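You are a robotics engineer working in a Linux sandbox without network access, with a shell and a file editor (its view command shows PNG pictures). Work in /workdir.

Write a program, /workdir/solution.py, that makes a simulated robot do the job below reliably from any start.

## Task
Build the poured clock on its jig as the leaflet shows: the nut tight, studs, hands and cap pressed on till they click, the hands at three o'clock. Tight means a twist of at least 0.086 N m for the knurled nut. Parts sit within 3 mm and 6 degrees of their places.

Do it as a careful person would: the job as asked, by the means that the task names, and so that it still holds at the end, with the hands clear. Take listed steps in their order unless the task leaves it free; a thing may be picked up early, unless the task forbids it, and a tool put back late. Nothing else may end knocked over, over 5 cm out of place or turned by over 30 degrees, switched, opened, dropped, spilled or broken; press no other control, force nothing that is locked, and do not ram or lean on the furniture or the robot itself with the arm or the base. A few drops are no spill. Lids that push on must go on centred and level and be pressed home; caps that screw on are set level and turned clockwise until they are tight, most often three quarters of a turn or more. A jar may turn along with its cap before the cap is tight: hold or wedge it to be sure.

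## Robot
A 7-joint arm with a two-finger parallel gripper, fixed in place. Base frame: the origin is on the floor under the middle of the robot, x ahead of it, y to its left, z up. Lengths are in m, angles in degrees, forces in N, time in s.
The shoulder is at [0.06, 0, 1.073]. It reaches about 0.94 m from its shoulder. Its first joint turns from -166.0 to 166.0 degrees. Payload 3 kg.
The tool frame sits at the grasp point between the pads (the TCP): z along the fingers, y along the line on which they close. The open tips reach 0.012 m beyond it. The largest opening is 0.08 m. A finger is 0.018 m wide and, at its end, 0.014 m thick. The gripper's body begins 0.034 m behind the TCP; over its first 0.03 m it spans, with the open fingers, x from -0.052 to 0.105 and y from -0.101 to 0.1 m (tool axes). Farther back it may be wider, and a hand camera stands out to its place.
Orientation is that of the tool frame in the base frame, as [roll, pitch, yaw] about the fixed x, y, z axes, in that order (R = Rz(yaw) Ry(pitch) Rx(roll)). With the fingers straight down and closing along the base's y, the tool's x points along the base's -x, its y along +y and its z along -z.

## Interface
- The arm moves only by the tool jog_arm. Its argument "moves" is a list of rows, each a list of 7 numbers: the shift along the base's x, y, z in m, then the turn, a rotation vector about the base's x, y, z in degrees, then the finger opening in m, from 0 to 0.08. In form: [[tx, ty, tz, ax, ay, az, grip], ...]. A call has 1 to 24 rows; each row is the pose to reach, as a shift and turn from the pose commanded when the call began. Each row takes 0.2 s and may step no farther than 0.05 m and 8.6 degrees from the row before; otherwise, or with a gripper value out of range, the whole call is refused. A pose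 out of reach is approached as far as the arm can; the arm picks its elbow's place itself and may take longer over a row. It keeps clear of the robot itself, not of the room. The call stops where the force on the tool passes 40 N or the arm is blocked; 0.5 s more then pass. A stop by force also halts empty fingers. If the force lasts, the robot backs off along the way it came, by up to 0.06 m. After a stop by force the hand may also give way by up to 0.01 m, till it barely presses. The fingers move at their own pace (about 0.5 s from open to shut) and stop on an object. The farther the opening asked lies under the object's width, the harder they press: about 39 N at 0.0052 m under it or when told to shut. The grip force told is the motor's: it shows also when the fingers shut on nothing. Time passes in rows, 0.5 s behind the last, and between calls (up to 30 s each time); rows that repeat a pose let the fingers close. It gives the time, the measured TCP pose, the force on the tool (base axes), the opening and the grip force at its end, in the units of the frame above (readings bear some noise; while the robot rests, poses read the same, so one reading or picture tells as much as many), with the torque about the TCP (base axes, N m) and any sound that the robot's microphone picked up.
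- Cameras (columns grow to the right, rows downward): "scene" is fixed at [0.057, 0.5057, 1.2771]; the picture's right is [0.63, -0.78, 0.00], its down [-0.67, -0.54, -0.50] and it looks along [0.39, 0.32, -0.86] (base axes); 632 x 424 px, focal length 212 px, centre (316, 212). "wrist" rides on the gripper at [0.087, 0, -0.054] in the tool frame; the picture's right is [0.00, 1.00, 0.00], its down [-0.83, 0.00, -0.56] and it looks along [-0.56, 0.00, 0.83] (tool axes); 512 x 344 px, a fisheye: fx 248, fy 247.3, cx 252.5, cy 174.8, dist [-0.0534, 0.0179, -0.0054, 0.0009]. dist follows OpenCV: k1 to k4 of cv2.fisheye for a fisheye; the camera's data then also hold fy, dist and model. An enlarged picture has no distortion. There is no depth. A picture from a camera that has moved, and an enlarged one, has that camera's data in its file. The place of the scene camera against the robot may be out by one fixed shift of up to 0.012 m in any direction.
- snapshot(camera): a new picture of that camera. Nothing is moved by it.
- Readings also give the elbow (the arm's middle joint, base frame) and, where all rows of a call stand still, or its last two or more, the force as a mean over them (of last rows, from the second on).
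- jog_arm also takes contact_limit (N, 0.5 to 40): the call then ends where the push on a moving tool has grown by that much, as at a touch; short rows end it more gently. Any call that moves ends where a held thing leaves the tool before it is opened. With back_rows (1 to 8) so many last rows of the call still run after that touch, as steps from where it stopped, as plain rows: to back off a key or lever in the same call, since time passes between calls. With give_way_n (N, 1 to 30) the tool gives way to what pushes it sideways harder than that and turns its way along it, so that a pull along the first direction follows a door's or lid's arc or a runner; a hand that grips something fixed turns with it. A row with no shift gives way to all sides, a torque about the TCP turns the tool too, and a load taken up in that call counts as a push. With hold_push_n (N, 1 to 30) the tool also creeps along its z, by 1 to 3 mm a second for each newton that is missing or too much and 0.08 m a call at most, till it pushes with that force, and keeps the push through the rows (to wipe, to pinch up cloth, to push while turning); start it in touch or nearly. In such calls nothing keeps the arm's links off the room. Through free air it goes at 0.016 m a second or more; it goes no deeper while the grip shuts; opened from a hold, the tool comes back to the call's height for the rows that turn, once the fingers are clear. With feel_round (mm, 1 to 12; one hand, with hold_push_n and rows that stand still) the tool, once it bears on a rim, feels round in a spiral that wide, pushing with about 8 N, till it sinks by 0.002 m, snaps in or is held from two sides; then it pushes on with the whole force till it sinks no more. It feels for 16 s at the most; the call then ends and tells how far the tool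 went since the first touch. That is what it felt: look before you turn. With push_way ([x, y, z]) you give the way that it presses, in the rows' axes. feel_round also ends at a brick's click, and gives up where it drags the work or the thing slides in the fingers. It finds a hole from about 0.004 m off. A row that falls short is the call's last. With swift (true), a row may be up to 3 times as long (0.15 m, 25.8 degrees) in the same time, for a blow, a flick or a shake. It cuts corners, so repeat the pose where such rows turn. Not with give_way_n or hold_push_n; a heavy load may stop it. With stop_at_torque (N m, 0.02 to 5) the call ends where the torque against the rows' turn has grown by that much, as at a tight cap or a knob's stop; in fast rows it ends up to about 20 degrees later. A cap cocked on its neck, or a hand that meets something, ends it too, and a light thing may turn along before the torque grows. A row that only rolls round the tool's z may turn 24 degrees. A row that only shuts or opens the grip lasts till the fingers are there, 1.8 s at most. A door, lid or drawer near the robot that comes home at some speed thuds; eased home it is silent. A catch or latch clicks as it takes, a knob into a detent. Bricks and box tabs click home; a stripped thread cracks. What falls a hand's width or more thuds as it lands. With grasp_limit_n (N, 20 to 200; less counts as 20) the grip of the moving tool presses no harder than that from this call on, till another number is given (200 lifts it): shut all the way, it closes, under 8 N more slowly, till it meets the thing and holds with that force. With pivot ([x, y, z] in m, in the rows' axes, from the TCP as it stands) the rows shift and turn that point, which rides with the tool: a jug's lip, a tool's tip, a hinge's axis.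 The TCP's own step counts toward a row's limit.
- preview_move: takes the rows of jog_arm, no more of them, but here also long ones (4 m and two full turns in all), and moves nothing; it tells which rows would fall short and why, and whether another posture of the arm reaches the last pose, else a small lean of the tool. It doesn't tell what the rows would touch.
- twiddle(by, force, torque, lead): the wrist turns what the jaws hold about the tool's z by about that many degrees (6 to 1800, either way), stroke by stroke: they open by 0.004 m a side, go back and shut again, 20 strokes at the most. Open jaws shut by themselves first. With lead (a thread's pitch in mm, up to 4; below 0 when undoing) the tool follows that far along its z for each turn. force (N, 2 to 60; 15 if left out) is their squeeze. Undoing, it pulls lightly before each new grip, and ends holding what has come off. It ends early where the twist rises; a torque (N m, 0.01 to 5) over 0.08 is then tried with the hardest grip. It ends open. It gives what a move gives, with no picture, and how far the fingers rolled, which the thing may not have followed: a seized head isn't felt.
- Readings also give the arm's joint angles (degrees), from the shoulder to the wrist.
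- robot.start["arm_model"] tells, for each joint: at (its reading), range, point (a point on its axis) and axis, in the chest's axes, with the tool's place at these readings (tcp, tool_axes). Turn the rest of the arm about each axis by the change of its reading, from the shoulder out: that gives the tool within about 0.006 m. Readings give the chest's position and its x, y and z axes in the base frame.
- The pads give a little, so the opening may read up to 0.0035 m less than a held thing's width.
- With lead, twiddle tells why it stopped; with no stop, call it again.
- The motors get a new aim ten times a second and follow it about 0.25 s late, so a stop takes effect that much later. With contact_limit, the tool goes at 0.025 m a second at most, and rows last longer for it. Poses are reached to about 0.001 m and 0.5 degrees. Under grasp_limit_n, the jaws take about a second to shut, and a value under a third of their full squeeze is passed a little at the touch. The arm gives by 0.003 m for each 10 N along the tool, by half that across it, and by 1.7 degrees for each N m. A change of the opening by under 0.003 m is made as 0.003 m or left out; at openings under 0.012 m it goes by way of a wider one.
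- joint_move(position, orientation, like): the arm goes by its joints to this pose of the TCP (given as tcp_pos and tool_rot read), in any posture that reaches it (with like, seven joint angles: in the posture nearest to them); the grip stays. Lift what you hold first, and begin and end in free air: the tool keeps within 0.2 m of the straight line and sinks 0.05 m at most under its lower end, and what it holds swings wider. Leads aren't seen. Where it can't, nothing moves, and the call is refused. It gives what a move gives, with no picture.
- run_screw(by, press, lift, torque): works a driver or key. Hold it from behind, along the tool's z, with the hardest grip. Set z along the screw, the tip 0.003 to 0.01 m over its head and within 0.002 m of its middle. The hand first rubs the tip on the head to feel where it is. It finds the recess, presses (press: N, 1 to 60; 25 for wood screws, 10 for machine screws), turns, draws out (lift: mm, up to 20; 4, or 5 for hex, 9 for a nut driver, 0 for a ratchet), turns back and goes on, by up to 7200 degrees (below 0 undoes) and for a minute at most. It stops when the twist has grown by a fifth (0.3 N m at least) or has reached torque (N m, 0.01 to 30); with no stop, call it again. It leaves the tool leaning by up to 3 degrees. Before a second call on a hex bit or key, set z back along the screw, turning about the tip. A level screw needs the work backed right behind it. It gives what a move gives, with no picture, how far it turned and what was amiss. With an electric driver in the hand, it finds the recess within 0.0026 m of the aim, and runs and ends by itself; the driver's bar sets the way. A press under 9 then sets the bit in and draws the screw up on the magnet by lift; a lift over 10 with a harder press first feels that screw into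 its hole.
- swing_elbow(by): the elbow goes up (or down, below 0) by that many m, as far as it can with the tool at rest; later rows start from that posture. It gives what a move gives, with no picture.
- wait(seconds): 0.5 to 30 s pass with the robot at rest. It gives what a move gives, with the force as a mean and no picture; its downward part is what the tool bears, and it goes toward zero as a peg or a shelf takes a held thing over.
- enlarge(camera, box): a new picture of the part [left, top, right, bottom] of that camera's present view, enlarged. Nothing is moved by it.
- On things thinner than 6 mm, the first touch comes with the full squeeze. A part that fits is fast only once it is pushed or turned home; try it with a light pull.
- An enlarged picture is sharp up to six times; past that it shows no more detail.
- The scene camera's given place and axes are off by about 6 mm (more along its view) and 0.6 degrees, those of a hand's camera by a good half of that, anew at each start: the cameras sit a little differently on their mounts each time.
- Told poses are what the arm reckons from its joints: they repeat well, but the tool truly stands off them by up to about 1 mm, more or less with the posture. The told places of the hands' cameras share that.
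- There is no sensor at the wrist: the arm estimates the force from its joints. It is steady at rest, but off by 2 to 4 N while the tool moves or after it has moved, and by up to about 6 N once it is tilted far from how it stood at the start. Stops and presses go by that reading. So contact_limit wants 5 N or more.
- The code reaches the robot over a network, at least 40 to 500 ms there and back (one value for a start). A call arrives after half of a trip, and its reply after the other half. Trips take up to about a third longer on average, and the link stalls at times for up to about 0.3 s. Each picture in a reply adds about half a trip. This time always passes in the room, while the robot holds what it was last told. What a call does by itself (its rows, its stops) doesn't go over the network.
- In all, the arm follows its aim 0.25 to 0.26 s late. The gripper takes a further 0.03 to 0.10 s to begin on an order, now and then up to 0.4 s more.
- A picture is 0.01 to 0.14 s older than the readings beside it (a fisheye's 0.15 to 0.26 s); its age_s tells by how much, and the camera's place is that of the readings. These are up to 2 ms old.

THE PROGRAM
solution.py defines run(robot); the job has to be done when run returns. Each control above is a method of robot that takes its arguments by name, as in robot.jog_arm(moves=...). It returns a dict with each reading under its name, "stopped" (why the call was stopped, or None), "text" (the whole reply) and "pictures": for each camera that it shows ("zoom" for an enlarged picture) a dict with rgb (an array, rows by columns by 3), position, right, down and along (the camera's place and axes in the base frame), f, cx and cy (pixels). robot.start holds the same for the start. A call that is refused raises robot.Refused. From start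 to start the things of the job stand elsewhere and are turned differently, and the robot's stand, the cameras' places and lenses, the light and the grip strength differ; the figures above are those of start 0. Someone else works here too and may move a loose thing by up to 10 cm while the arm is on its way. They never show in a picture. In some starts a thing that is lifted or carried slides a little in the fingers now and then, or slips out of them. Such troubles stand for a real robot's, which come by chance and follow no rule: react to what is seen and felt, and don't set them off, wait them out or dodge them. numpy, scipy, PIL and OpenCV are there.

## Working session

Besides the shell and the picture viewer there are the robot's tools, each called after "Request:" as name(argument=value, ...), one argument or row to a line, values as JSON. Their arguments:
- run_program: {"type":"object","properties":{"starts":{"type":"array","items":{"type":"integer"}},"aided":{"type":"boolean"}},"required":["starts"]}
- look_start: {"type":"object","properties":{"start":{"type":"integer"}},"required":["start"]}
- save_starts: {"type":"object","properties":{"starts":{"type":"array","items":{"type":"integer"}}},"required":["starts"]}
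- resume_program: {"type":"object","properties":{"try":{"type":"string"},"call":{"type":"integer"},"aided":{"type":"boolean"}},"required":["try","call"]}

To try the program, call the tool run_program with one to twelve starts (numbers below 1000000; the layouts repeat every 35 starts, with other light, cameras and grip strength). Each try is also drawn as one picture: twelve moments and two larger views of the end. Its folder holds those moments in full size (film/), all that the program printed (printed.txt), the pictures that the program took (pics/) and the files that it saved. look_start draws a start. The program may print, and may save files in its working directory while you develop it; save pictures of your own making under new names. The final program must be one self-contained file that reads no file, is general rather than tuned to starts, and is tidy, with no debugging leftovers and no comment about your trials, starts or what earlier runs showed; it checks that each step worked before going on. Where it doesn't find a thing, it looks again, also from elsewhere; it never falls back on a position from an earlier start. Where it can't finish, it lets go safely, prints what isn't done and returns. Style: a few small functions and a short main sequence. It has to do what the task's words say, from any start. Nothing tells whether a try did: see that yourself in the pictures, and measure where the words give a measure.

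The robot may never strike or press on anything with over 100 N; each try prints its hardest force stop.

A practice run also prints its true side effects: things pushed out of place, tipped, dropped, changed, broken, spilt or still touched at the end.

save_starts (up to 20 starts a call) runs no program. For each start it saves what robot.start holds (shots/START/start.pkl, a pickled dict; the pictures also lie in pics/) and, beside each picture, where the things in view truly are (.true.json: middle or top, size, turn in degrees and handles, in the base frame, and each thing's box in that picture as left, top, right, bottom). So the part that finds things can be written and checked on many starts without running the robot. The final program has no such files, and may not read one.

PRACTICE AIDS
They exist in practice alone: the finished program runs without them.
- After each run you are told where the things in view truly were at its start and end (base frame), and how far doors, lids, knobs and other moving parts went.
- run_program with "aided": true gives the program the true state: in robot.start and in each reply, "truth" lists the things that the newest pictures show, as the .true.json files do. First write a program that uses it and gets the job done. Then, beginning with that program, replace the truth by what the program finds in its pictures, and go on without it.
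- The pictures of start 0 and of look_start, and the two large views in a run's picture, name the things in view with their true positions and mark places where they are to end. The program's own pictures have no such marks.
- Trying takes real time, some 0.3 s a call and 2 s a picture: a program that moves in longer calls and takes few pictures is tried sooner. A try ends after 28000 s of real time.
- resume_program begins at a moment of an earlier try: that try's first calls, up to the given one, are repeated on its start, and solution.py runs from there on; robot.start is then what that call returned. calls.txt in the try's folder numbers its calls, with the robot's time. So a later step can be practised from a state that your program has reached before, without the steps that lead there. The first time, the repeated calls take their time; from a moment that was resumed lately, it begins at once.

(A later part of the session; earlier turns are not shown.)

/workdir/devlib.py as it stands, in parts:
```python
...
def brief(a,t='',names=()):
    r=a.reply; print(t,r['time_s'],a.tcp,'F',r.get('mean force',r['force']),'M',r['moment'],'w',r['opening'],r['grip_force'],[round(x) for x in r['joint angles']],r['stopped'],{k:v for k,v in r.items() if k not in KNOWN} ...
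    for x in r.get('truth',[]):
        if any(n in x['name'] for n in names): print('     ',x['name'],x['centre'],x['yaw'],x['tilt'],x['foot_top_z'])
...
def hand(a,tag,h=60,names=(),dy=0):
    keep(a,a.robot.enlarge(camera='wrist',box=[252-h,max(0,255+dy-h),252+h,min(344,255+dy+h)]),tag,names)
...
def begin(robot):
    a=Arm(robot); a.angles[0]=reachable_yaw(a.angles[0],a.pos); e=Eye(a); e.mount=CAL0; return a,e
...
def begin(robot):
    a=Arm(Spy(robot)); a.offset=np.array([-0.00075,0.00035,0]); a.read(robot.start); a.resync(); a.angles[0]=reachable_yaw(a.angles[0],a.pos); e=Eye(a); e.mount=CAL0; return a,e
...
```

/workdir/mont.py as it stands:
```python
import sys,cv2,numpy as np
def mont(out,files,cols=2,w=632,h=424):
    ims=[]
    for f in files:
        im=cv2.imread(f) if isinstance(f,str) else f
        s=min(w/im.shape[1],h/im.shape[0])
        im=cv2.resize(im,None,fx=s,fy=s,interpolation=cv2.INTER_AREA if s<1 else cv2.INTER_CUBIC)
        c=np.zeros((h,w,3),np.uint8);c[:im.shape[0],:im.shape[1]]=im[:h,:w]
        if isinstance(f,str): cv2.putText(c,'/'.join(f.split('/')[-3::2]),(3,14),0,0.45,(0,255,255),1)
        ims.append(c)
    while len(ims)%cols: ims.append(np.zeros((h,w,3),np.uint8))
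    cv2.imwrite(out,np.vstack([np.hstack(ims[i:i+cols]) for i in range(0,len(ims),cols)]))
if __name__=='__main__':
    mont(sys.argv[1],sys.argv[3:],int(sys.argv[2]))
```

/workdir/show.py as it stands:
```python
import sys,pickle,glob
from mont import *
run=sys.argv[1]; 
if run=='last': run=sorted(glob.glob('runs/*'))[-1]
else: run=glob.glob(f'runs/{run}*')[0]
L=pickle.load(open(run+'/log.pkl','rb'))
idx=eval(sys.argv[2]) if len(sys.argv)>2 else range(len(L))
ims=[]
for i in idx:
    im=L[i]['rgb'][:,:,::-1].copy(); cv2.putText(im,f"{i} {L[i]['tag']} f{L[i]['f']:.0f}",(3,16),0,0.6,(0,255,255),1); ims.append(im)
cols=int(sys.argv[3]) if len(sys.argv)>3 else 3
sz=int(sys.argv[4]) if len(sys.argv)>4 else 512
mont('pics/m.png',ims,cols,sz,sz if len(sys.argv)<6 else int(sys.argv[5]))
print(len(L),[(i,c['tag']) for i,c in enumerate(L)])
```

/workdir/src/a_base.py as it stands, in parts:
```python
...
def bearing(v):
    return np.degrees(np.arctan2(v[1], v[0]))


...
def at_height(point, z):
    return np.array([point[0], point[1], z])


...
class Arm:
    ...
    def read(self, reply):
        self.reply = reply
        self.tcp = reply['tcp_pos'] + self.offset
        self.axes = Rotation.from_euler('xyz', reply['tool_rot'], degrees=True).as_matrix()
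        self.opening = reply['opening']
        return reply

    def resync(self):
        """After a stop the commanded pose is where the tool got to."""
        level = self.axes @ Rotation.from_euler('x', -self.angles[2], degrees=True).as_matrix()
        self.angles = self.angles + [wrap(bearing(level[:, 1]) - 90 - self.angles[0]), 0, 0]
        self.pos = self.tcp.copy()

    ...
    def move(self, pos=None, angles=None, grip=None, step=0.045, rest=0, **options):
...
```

```bash
cd /workdir; head -c 1500 runs/016*/printed.txt; python3 show.py last "range(len(L))" 5 380
```

```text
brass 139.7 [0.4601 0.1332 0.7678] F [0.05, 0.97, 0.94] M [-0.4, -0.02, -0.22] w 0.0281 0.1 [25, 21, -5, 150, 7, 10, -28] None {}
      brass heart clock face [0.303, 0.515, 0.781] -46.0 0 [0.777, 0.785]
      brass brass washer [0.461, 0.133, 0.758] 131.0 0 [0.757, 0.759]
      brass knurled nut [0.46, 0.211, 0.761] 131.0 0 [0.757, 0.765]
shut 142.1 [0.46   0.1332 0.7678] F [-0.2, 1.11, 1.02] M [-0.39, -0.01, -0.21] w 0.0191 17.5 [25, 21, -5, 150, 7, 10, -28] None {}
      shut heart clock face [0.303, 0.515, 0.781] -46.0 0 [0.777, 0.785]
      shut brass washer [0.461, 0.133, 0.758] 131.0 0 [0.757, 0.759]
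      shut knurled nut [0.46, 0.211, 0.761] 131.0 0 [0.757, 0.765]
over 149.9 [0.3065 0.5192 0.8354] F [0.0, 0.0, 0.7] M [-0.18, 0.05, -0.03] w 0.0191 17.4 [59, 26, 5, 122, -5, 33, 24] None {}
      over heart clock face [0.303, 0.515, 0.781] -46.0 0 [0.777, 0.785]
      over brass washer [0.307, 0.519, 0.825] 135.0 0 [0.825, 0.826]
      over knurled nut [0.46, 0.211, 0.761] 131.0 0 [0.757, 0.765]
down 153.8 [0.3068 0.5198 0.7982] F [0.4, -0.1, 0.7] M [-0.2, 0.05, -0.06] w 0.0191 17.5 [60, 31, 4, 121, -6, 29, 24] None {}
      down heart clock face [0.303, 0.515, 0.781] -46.0 0 [0.777, 0.785]
      down brass washer [0.308, 0.52, 0.789] 134.0 12 [0.786, 0.792]
      down knurled nut [0.46, 0.211, 0.761] 131.0 0 [0.757, 0.765]
      open heart clock face [0.303, 0.515, 0.781] -46.0 0 [0.777, 0.785]
      open brass washer [0.307, 0.52, 0.786] 134.0 0 [0.785, 0.787]
      o10 [(0, 'brass'), (1, 'shut'), (2, 'over'), (3, 'down'), (4, 'open'), (5, 'nut'), (6, 'shut'), (7, 'over'), (8, 'down'), (9, 'tw')]
```

View /workdir/pics/m.png

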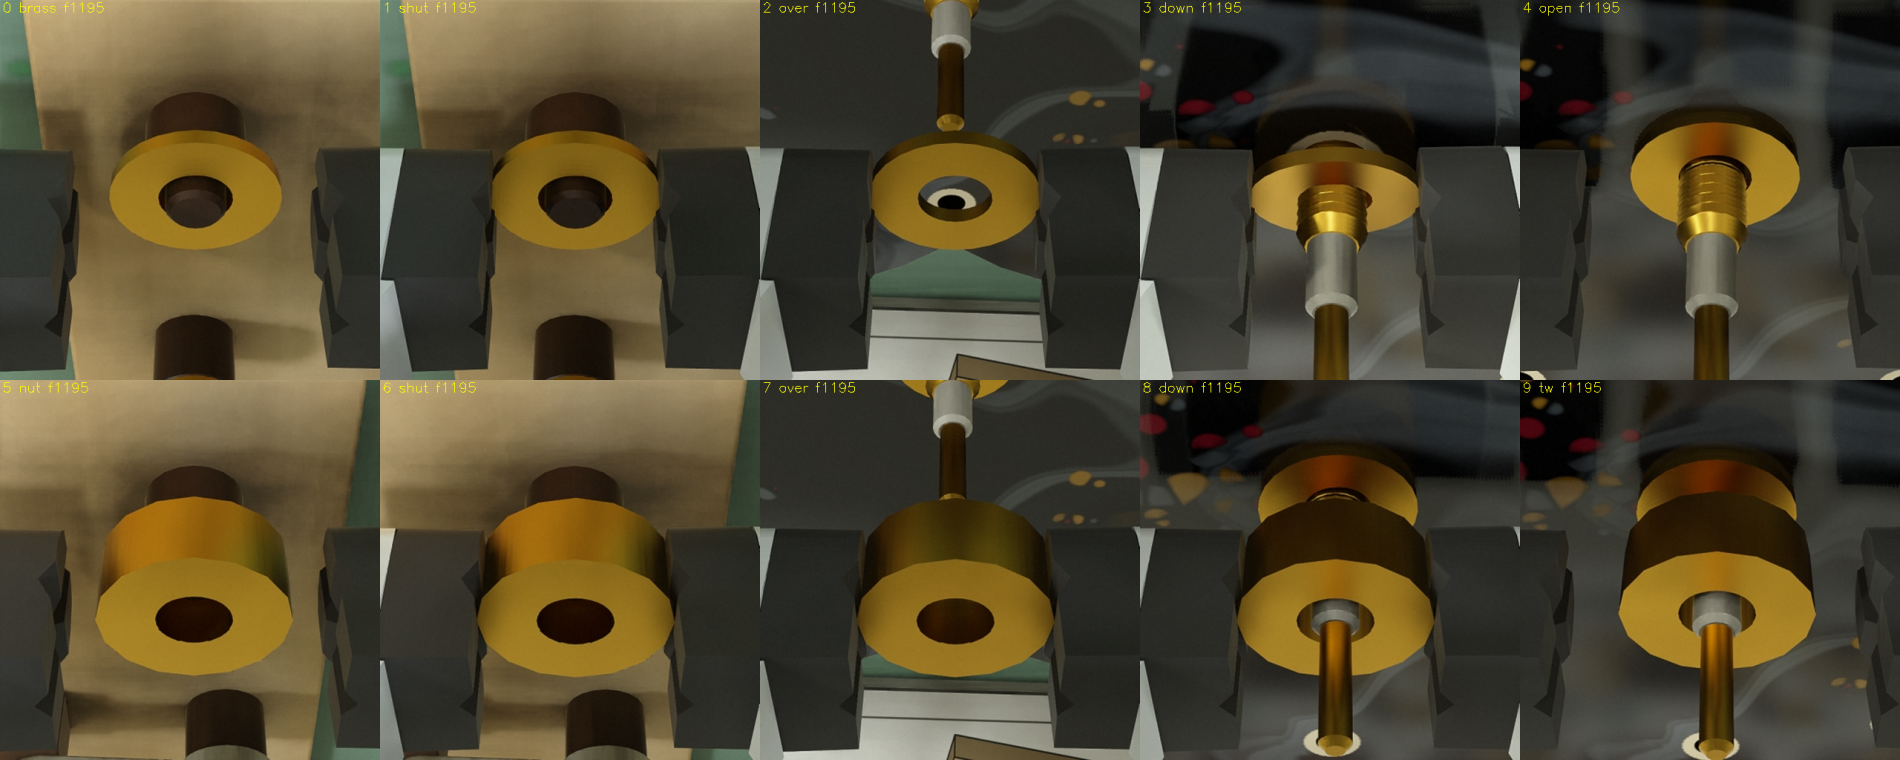

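```bash
cd /workdir; tail -2 runs/016*/calls.txt; cat > x6.py <<'E'
def run(robot):
    a,e=begin(robot); N=('nut','heart'); robot=a.robot
    for k in range(4):
        r=a.read(robot.twiddle(by=1080,force=15,lead=1.0,torque=0.12)); print(r['text'].split('\n')[-4:]); brief(a,'tw'); hand(a,'tw',45,N)
        if r.get('fingers rolled',0)<1000: break
    a.resync(); a.grip=0.034; a.move(rest=1)
E
cat src/a_base.py src/b_fit.py devlib.py x6.py > solution.py
```

```text
109 206.5 s twiddle
110 206.9 s enlarge
```

Request:
resume_program(
  try="016_start0",
  call=109,
  aided=true,
)

```text
start 0: the program ran to its end; ended at 337 s after 6 calls; force stops 0; side effects: none; picture: runs/017_start0/film.png
truly, at the start (base frame, m): clock movement middle [0.196, 0.361, 0.769], turned 120.0 degrees; heart clock face middle [0.145, 0.674, 0.776], turned -61.0 degrees; rubber washer middle [0.422, 0.179, 0.758], turned 131.0 degrees; brass washer middle [0.461, 0.133, 0.758], turned 131.0 degrees; gold hour stud middle [0.373, 0.443, 0.752], turned -68.0 degrees; gold hour stud middle [0.424, 0.426, 0.748], turned -3.0 degrees; gold hour stud middle [0.381, 0.284, 0.755], turned 138.0 degrees; gold hour stud middle [0.406, 0.261, 0.755], turned 138.0 degrees; white hour stud middle [0.411, 0.461, 0.748], turned 143.0 degrees; white hour stud middle [0.379, 0.33, 0.755], turned 138.0 degrees; white hour stud middle [0.403, 0.308, 0.755], turned 138.0 degrees; white hour stud middle [0.428, 0.286, 0.755], turned 138.0 degrees; white hour stud middle [0.516, 0.438, 0.748], turned -48.0 degrees; white hour stud middle [0.505, 0.496, 0.748], turned -2.0 degrees; white hour stud middle [0.557, 0.446, 0.748], turned 76.0 degrees; white hour stud middle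 [0.45, 0.311, 0.755], turned 138.0 degrees
truly, at the end (base frame, m): clock movement middle [0.315, 0.527, 0.787], turned -44.0 degrees; heart clock face middle [0.304, 0.515, 0.781], turned -45.0 degrees; brass washer middle [0.308, 0.519, 0.786], turned 123.0 degrees; gold hour stud middle [0.373, 0.443, 0.752], turned -68.0 degrees; gold hour stud middle [0.424, 0.426, 0.748], turned -3.0 degrees; white hour stud middle [0.516, 0.438, 0.748], turned -48.0 degrees; white hour stud middle [0.505, 0.496, 0.748], turned -2.0 degrees; white hour stud middle [0.557, 0.446, 0.748], turned 76.0 degrees; knurled nut middle [0.308, 0.52, 0.79], turned 126.0 degrees; minute hand middle [0.577, 0.227, 0.76], turned -49.0 degrees; stud rack middle [0.391, 0.319, 0.747], turned -42.0 degrees; face rest middle [0.148, 0.675, 0.756], turned -56.0 degrees; clock leaflet middle [0.508, 0.691, 0.873], turned -48.0 degrees; parts board middle [0.505, 0.211, 0.75], turned -49.0 degrees
  # 2 twiddle 269.5 [0.3081, 0.5182, 0.8044] w 0.0339  {'fingers rolled': 1020.0, 'strokes': 7}
['chest position: [0.0, 0.0001, 1.0731]', 'chest axes: [[1.0, 0.0, 0.0], [0.0, 1.0, 0.0], [0.0, 0.0, 1.0]]', 'fingers rolled: 1020.0', 'strokes: 7']
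tw 269.5 [0.3074 0.5185 0.8044] F [-0.23, 0.23, -0.07] M [-0.05, 0.05, -0.09] w 0.0339 0.1 [97, 35, -32, 120, 33, 34, 119] None {'fingers rolled': 1020.0, 'strokes': 7}
      tw heart clock face [0.303, 0.514, 0.781] -46.0 0 [0.777, 0.785]
      tw knurled nut [0.308, 0.519, 0.793] -165.0 0 [0.789, 0.797]
  # 4 twiddle 335.4 [0.3078, 0.5187, 0.8038] w 0.0335 the twist at the wrist rose to the torque asked for {'fingers rolled': 789.0, 'strokes': 7}
['chest axes: [[1.0, 0.0, 0.0], [0.0, 1.0, 0.0], [0.0, 0.0, 1.0]]', 'fingers rolled: 789.0', 'strokes: 7', 'stopped: the twist at the wrist rose to the torque asked for']
tw 335.4 [0.3071 0.5191 0.8038] F [-0.51, 0.2, 0.06] M [-0.15, -0.05, -0.06] w 0.0335 0.0 [64, 30, 1, 121, -1, 30, 8] the twist at the wrist rose to the torque asked for {'fingers rolled': 789.0, 'strokes': 7}
      tw heart clock face [0.304, 0.515, 0.781] -45.0 0 [0.777, 0.785]
      tw knurled nut [0.308, 0.52, 0.79] 126.0 0 [0.786, 0.794]
```

```bash
cd /workdir; python3 show.py last "range(len(L))" 4 450
```

```text
2 [(0, 'tw'), (1, 'tw')]
```

View /workdir/pics/m.png

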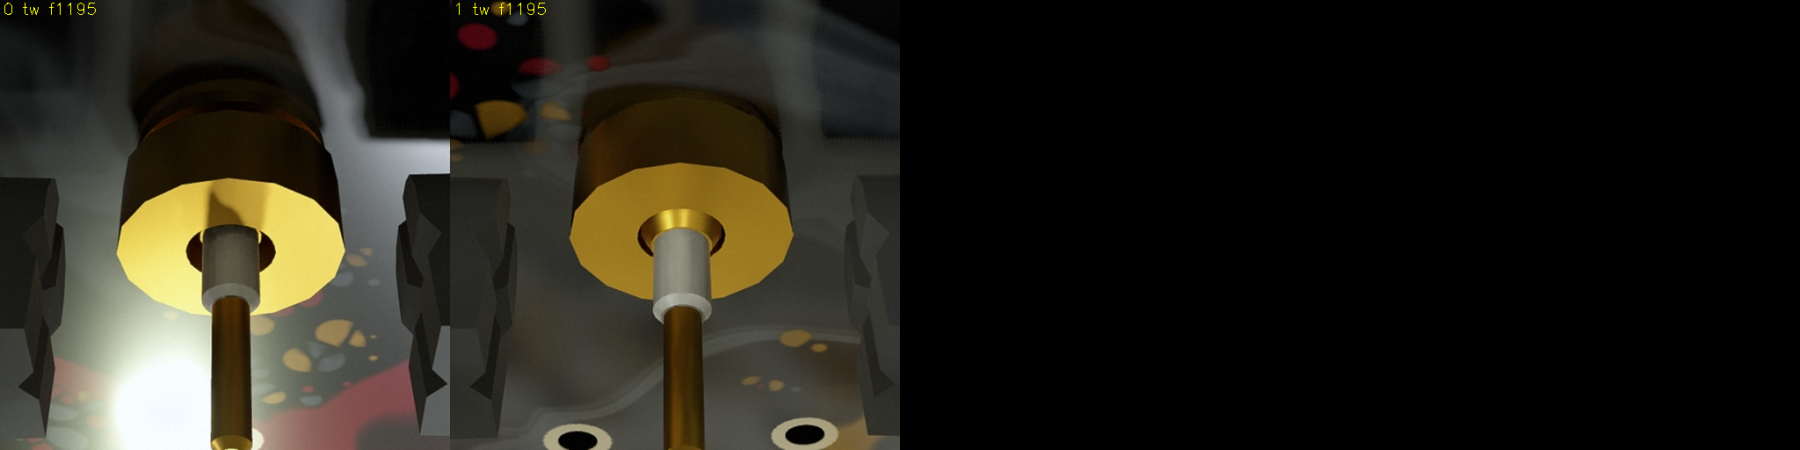

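```bash
cd /workdir; tail -2 runs/017*/calls.txt; cat > x7.py <<'E'
def run(robot):
    a,e=begin(robot); N=('nut','heart'); robot=a.robot
    a.move(at_height(a.pos,0.799),grip=0.03,step=0.003,rest=1); hand(a,'tw',45)
    def show(t):
        r=a.reply; T={x['name'][:7]:(x['yaw'],x['foot_top_z'][0]) for x in r['truth'] if x['name'][:5] in('knurl','heart','brass','clock') and 'leaf' not in x['name']}
        print(t,round(a.angles[0],1),round(bearing(a.axes[:,1])-90,1),r['moment'][2],list(T.values()))
    for k in range(3): a.move(angles=a.angles-[3,0,0],rest=1); show('free')
    a.move(grip=0,rest=4); show('shut')
    for k in range(30): a.move(angles=a.angles-[2 if k<10 else 5,0,0],rest=1); show('')
E
cat src/a_base.py src/b_fit.py devlib.py x7.py > solution.py
```

```text
114 335.7 s enlarge
115 337.1 s jog_arm
```

Request:
resume_program(
  try="017_start0",
  call=115,
  aided=true,
)

```text
start 0: the program ran to its end; ended at 383 s after 37 calls; force stops 0; side effects: hc nut is still touched; picture: runs/018_start0/film.png
truly, at the start (base frame, m): clock movement middle [0.196, 0.361, 0.769], turned 120.0 degrees; heart clock face middle [0.145, 0.674, 0.776], turned -61.0 degrees; rubber washer middle [0.422, 0.179, 0.758], turned 131.0 degrees; brass washer middle [0.461, 0.133, 0.758], turned 131.0 degrees; gold hour stud middle [0.373, 0.443, 0.752], turned -68.0 degrees; gold hour stud middle [0.424, 0.426, 0.748], turned -3.0 degrees; gold hour stud middle [0.381, 0.284, 0.755], turned 138.0 degrees; gold hour stud middle [0.406, 0.261, 0.755], turned 138.0 degrees; white hour stud middle [0.411, 0.461, 0.748], turned 143.0 degrees; white hour stud middle [0.379, 0.33, 0.755], turned 138.0 degrees; white hour stud middle [0.403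, 0.308, 0.755], turned 138.0 degrees; white hour stud middle [0.428, 0.286, 0.755], turned 138.0 degrees; white hour stud middle [0.516, 0.438, 0.748], turned -48.0 degrees; white hour stud middle [0.505, 0.496, 0.748], turned -2.0 degrees; white hour stud middle [0.557, 0.446, 0.748], turned 76.0 degrees; white hour stud middle [0.45, 0.311, 0.755], turned 138.0 degrees
truly, at the end (base frame, m): clock movement middle [0.315, 0.526, 0.788], turned -46.0 degrees; heart clock face middle [0.304, 0.515, 0.782], turned -48.0 degrees; brass washer middle [0.308, 0.519, 0.787], turned 117.0 degrees; gold hour stud middle [0.381, 0.284, 0.755], turned 138.0 degrees; white hour stud middle [0.379, 0.33, 0.755], turned 138.0 degrees; white hour stud middle [0.403, 0.308, 0.755], turned 138.0 degrees; white hour stud middle [0.428, 0.286, 0.755], turned 138.0 degrees; white hour stud middle [0.516, 0.438, 0.748], turned -48.0 degrees; white hour stud middle [0.505, 0.496, 0.748], turned -2.0 degrees; white hour stud middle [0.557, 0.446, 0.748], turned 76.0 degrees; white hour stud middle [0.45, 0.311, 0.755], turned 138.0 degrees; knurled nut middle [0.308, 0.519, 0.792], turned 69.0 degrees; stud rack middle [0.391, 0.319, 0.747], turned -42.0 degrees; face rest middle [0.148, 0.675, 0.756], turned -56.0 degrees; clock leaflet middle [0.508, 0.691, 0.873], turned -48.0 degrees; parts board middle [0.505, 0.211, 0.75], turned -49.0 degrees
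 [(-44.0, 0.758), (-46.0, 0.777), (123.0, 0.785), (126.0, 0.786)]
 46.4 46.6 0.09 [(-46.0, 0.758), (-47.0, 0.777), (121.0, 0.785), (124.0, 0.786)]
 44.4 44.5 0.08 [(-46.0, 0.758), (-47.0, 0.777), (121.0, 0.785), (122.0, 0.786)]
 42.4 42.5 0.0 [(-46.0, 0.758), (-47.0, 0.777), (121.0, 0.785), (120.0, 0.786)]
 40.4 40.5 -0.02 [(-46.0, 0.758), (-47.0, 0.777), (121.0, 0.785), (118.0, 0.786)]
 38.4 38.6 -0.08 [(-46.0, 0.758), (-47.0, 0.777), (121.0, 0.785), (116.0, 0.786)]
 36.4 36.7 0.0 [(-46.0, 0.758), (-47.0, 0.777), (120.0, 0.785), (114.0, 0.786)]
 34.4 34.9 0.03 [(-46.0, 0.758), (-47.0, 0.777), (120.0, 0.785), (112.0, 0.786)]
 32.4 32.7 0.13 [(-46.0, 0.758), (-47.0, 0.777), (120.0, 0.785), (110.0, 0.786)]
 30.4 30.9 0.07 [(-46.0, 0.758), (-47.0, 0.777), (120.0, 0.785), (108.0, 0.786)]
 28.4 28.8 -0.08 [(-46.0, 0.758), (-47.0, 0.777), (120.0, 0.785), (106.0, 0.786)]
 23.4 23.7 0.1 [(-46.0, 0.758), (-47.0, 0.777), (120.0, 0.785), (102.0, 0.786)]
 18.4 18.9 0.19 [(-46.0, 0.758), (-47.0, 0.777), (120.0, 0.785), (99.0, 0.786)]
 13.4 13.8 0.14 [(-46.0, 0.758), (-48.0, 0.777), (119.0, 0.785), (96.0, 0.786)]
 8.4 8.8 0.14 [(-46.0, 0.758), (-48.0, 0.777), (119.0, 0.785), (94.0, 0.786)]
 3.4 3.8 0.22 [(-46.0, 0.758), (-48.0, 0.777), (119.0, 0.785), (94.0, 0.786)]
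 -1.6 -1.2 0.07 [(-46.0, 0.758), (-48.0, 0.777), (119.0, 0.785), (94.0, 0.786)]
 -6.6 -6.4 -0.02 [(-46.0, 0.758), (-47.0, 0.777), (119.0, 0.785), (94.0, 0.786)]
 -11.6 -11.3 -0.14 [(-45.0, 0.758), (-46.0, 0.777), (120.0, 0.785), (95.0, 0.786)]
 -16.6 -16.5 -0.07 [(-46.0, 0.758), (-47.0, 0.777), (119.0, 0.785), (94.0, 0.786)]
 -21.6 -21.2 0.1 [(-46.0, 0.758), (-47.0, 0.777), (119.0, 0.785), (92.0, 0.786)]
 -26.6 -26.2 0.18 [(-46.0, 0.758), (-48.0, 0.777), (119.0, 0.785), (88.0, 0.786)]
 -31.6 -31.0 0.09 [(-46.0, 0.758), (-48.0, 0.777), (119.0, 0.785), (83.0, 0.786)]
 -36.6 -36.1 0.21 [(-46.0, 0.758), (-48.0, 0.777), (118.0, 0.785), (79.0, 0.786)]
 -41.6 -40.9 0.13 [(-46.0, 0.758), (-48.0, 0.777), (118.0, 0.785), (76.0, 0.786)]
 -46.6 -46.1 0.31 [(-46.0, 0.758), (-48.0, 0.777), (118.0, 0.785), (73.0, 0.787)]
 -51.6 -50.9 0.3 [(-46.0, 0.758), (-48.0, 0.776), (118.0, 0.785), (71.0, 0.787)]
 -56.6 -56.1 0.28 [(-46.0, 0.758), (-48.0, 0.776), (118.0, 0.786), (69.0, 0.787)]
 -61.6 -61.1 0.15 [(-46.0, 0.758), (-48.0, 0.775), (117.0, 0.786), (69.0, 0.787)]
 -66.6 -66.2 0.27 [(-46.0, 0.758), (-48.0, 0.775), (117.0, 0.786), (69.0, 0.787)]
 -71.6 -71.2 0.13 [(-46.0, 0.758), (-48.0, 0.775), (117.0, 0.786), (69.0, 0.787)]
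```

```bash
cd /workdir; head -8 runs/018*/printed.txt; cat runs/017*/calls.txt | tail -8
```

```text
free 54.4 54.7 0.0 [(-44.0, 0.758), (-45.0, 0.777), (123.0, 0.785), (126.0, 0.786)]
free 51.4 51.4 0.1 [(-44.0, 0.758), (-45.0, 0.777), (123.0, 0.785), (126.0, 0.786)]
free 48.4 48.3 0.04 [(-44.0, 0.758), (-45.0, 0.777), (123.0, 0.785), (126.0, 0.786)]
shut 48.4 48.3 0.11 [(-44.0, 0.758), (-46.0, 0.777), (123.0, 0.785), (126.0, 0.786)]
 46.4 46.6 0.09 [(-46.0, 0.758), (-47.0, 0.777), (121.0, 0.785), (124.0, 0.786)]
 44.4 44.5 0.08 [(-46.0, 0.758), (-47.0, 0.777), (121.0, 0.785), (122.0, 0.786)]
 42.4 42.5 0.0 [(-46.0, 0.758), (-47.0, 0.777), (121.0, 0.785), (120.0, 0.786)]
 40.4 40.5 -0.02 [(-46.0, 0.758), (-47.0, 0.777), (121.0, 0.785), (118.0, 0.786)]
108 179.9 s enlarge
109 207.6 s twiddle
110 207.9 s snapshot
111 269.5 s twiddle
112 269.8 s enlarge
113 335.4 s twiddle
114 335.7 s enlarge
115 337.1 s jog_arm
```

```bash
cd /workdir; cat > x7.py <<'E'
def run(robot):
    a,e=begin(robot); N=('nut','heart'); robot=a.robot
    a.move(at_height(a.pos,0.799),grip=0.03,step=0.003,rest=1); hand(a,'tw',45)
    def show(t):
        r=a.reply; T={x['name'][:7]:(x['yaw'],x['foot_top_z'][0]) for x in r['truth'] if x['name'][:5] in('knurl','heart','brass','clock') and 'leaf' not in x['name']}
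        print(t,round(bearing(a.axes[:,1])-90,1),a.tcp,r['moment'][2],list(T.values()))
    for t in (0.12,0.12,0.16,0.16,0.2,0.2,0.25,0.3,0.4,0.6):
        a.read(robot.twiddle(by=90,force=15,lead=1.25,torque=t)); show(t)
E
cat src/a_base.py src/b_fit.py devlib.py x7.py > solution.py
```

```text
(no output)
```

Request:
resume_program(
  try="017_start0",
  call=115,
  aided=true,
)

```text
start 0: the program ran to its end; ended at 476 s after 13 calls; force stops 0; side effects: none; picture: runs/019_start0/film.png
truly, at the start (base frame, m): clock movement middle [0.196, 0.361, 0.769], turned 120.0 degrees; heart clock face middle [0.145, 0.674, 0.776], turned -61.0 degrees; rubber washer middle [0.422, 0.179, 0.758], turned 131.0 degrees; brass washer middle [0.461, 0.133, 0.758], turned 131.0 degrees; gold hour stud middle [0.373, 0.443, 0.752], turned -68.0 degrees; gold hour stud middle [0.424, 0.426, 0.748], turned -3.0 degrees; gold hour stud middle [0.381, 0.284, 0.755], turned 138.0 degrees; gold hour stud middle [0.406, 0.261, 0.755], turned 138.0 degrees; white hour stud middle [0.411, 0.461, 0.748], turned 143.0 degrees; white hour stud middle [0.379, 0.33, 0.755], turned 138.0 degrees; white hour stud middle [0.403, 0.308, 0.755], turned 138.0 degrees; white hour stud middle [0.428, 0.286, 0.755], turned 138.0 degrees; white hour stud middle [0.516, 0.438, 0.748], turned -48.0 degrees; white hour stud middle [0.505, 0.496, 0.748], turned -2.0 degrees; white hour stud middle [0.557, 0.446, 0.748], turned 76.0 degrees; white hour stud middle [0.45, 0.311, 0.755], turned 138.0 degrees
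truly, at the end (base frame, m): clock movement middle [0.315, 0.527, 0.787], turned -46.0 degrees; heart clock face middle [0.303, 0.515, 0.781], turned -47.0 degrees; brass washer middle [0.308, 0.519, 0.786], turned 119.0 degrees; white hour stud middle [0.516, 0.438, 0.748], turned -48.0 degrees; white hour stud middle [0.557, 0.446, 0.748], turned 76.0 degrees; white hour stud middle [0.45, 0.311, 0.755], turned 138.0 degrees; knurled nut middle [0.307, 0.52, 0.79], turned 106.0 degrees; stud rack middle [0.391, 0.319, 0.747], turned -42.0 degrees; face rest middle [0.148, 0.675, 0.756], turned -56.0 degrees; clock leaflet middle [0.508, 0.691, 0.873], turned -48.0 degrees; parts board middle [0.505, 0.211, 0.75], turned -49.0 degrees
  # 4 twiddle 350.4 [0.3074, 0.5188, 0.799] w 0.032 the twist at the wrist rose to the torque asked for {'fingers rolled': 2.0, 'strokes': 2}
0.12 51.2 [0.3067 0.5192 0.799 ] 0.0 [(-44.0, 0.758), (-45.0, 0.777), (123.0, 0.785), (119.0, 0.786)]
  # 5 twiddle 361.9 [0.3075, 0.5188, 0.799] w 0.032 the twist at the wrist rose to the torque asked for {'fingers rolled': 3.0, 'strokes': 2}
0.12 45.0 [0.3068 0.5192 0.799 ] -0.04 [(-44.0, 0.758), (-45.0, 0.777), (123.0, 0.785), (113.0, 0.786)]
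  # 6 twiddle 373.4 [0.3073, 0.5186, 0.799] w 0.032 the twist at the wrist rose to the torque asked for {'fingers rolled': 2.0, 'strokes': 2}
0.16 42.4 [0.3066 0.5189 0.799 ] 0.0 [(-45.0, 0.758), (-47.0, 0.777), (121.0, 0.785), (111.0, 0.786)]
  # 7 twiddle 385.1 [0.3071, 0.5186, 0.799] w 0.032 the twist at the wrist rose to the torque asked for {'fingers rolled': 1.0, 'strokes': 2}
0.16 40.9 [0.3064 0.5189 0.799 ] -0.12 [(-46.0, 0.758), (-47.0, 0.777), (121.0, 0.785), (110.0, 0.786)]
  # 8 twiddle 396.7 [0.3068, 0.5186, 0.7989] w 0.032 the twist at the wrist rose to the torque asked for {'fingers rolled': 2.0, 'strokes': 2}
0.2 39.4 [0.3061 0.5189 0.7989] -0.08 [(-46.0, 0.758), (-47.0, 0.777), (121.0, 0.785), (109.0, 0.786)]
  # 9 twiddle 408.2 [0.3069, 0.5186, 0.799] w 0.0316 the twist at the wrist rose to the torque asked for {'fingers rolled': 2.0, 'strokes': 2}
0.2 34.7 [0.3062 0.5189 0.799 ] -0.1 [(-44.0, 0.758), (-45.0, 0.777), (122.0, 0.785), (111.0, 0.786)]
  # 10 twiddle 425.1 [0.3073, 0.5193, 0.7989] w 0.0331 the twist at the wrist rose to the torque asked for {'fingers rolled': 78.0, 'strokes': 2}
0.25 -6.3 [0.3066 0.5196 0.7989] -0.04 [(-46.0, 0.758), (-47.0, 0.777), (120.0, 0.785), (108.0, 0.786)]
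  # 11 twiddle 440.5 [0.3081, 0.5189, 0.7993] w 0.032  {'fingers rolled': 90.0, 'strokes': 2}
0.3 -36.5 [0.3074 0.5192 0.7993] -0.16 [(-46.0, 0.758), (-47.0, 0.777), (120.0, 0.785), (107.0, 0.786)]
  # 12 twiddle 455.5 [0.3081, 0.5184, 0.7995] w 0.0331  {'fingers rolled': 90.0, 'strokes': 2}
0.4 -66.4 [0.3074 0.5187 0.7995] -0.07 [(-46.0, 0.758), (-47.0, 0.777), (119.0, 0.785), (107.0, 0.786)]
  # 13 twiddle 475.7 [0.3086, 0.5184, 0.7995] w 0.0339  {'fingers rolled': 90.0, 'strokes': 2}
0.6 -36.3 [0.3079 0.5187 0.7995] -0.05 [(-46.0, 0.758), (-47.0, 0.777), (119.0, 0.785), (106.0, 0.786)]
```

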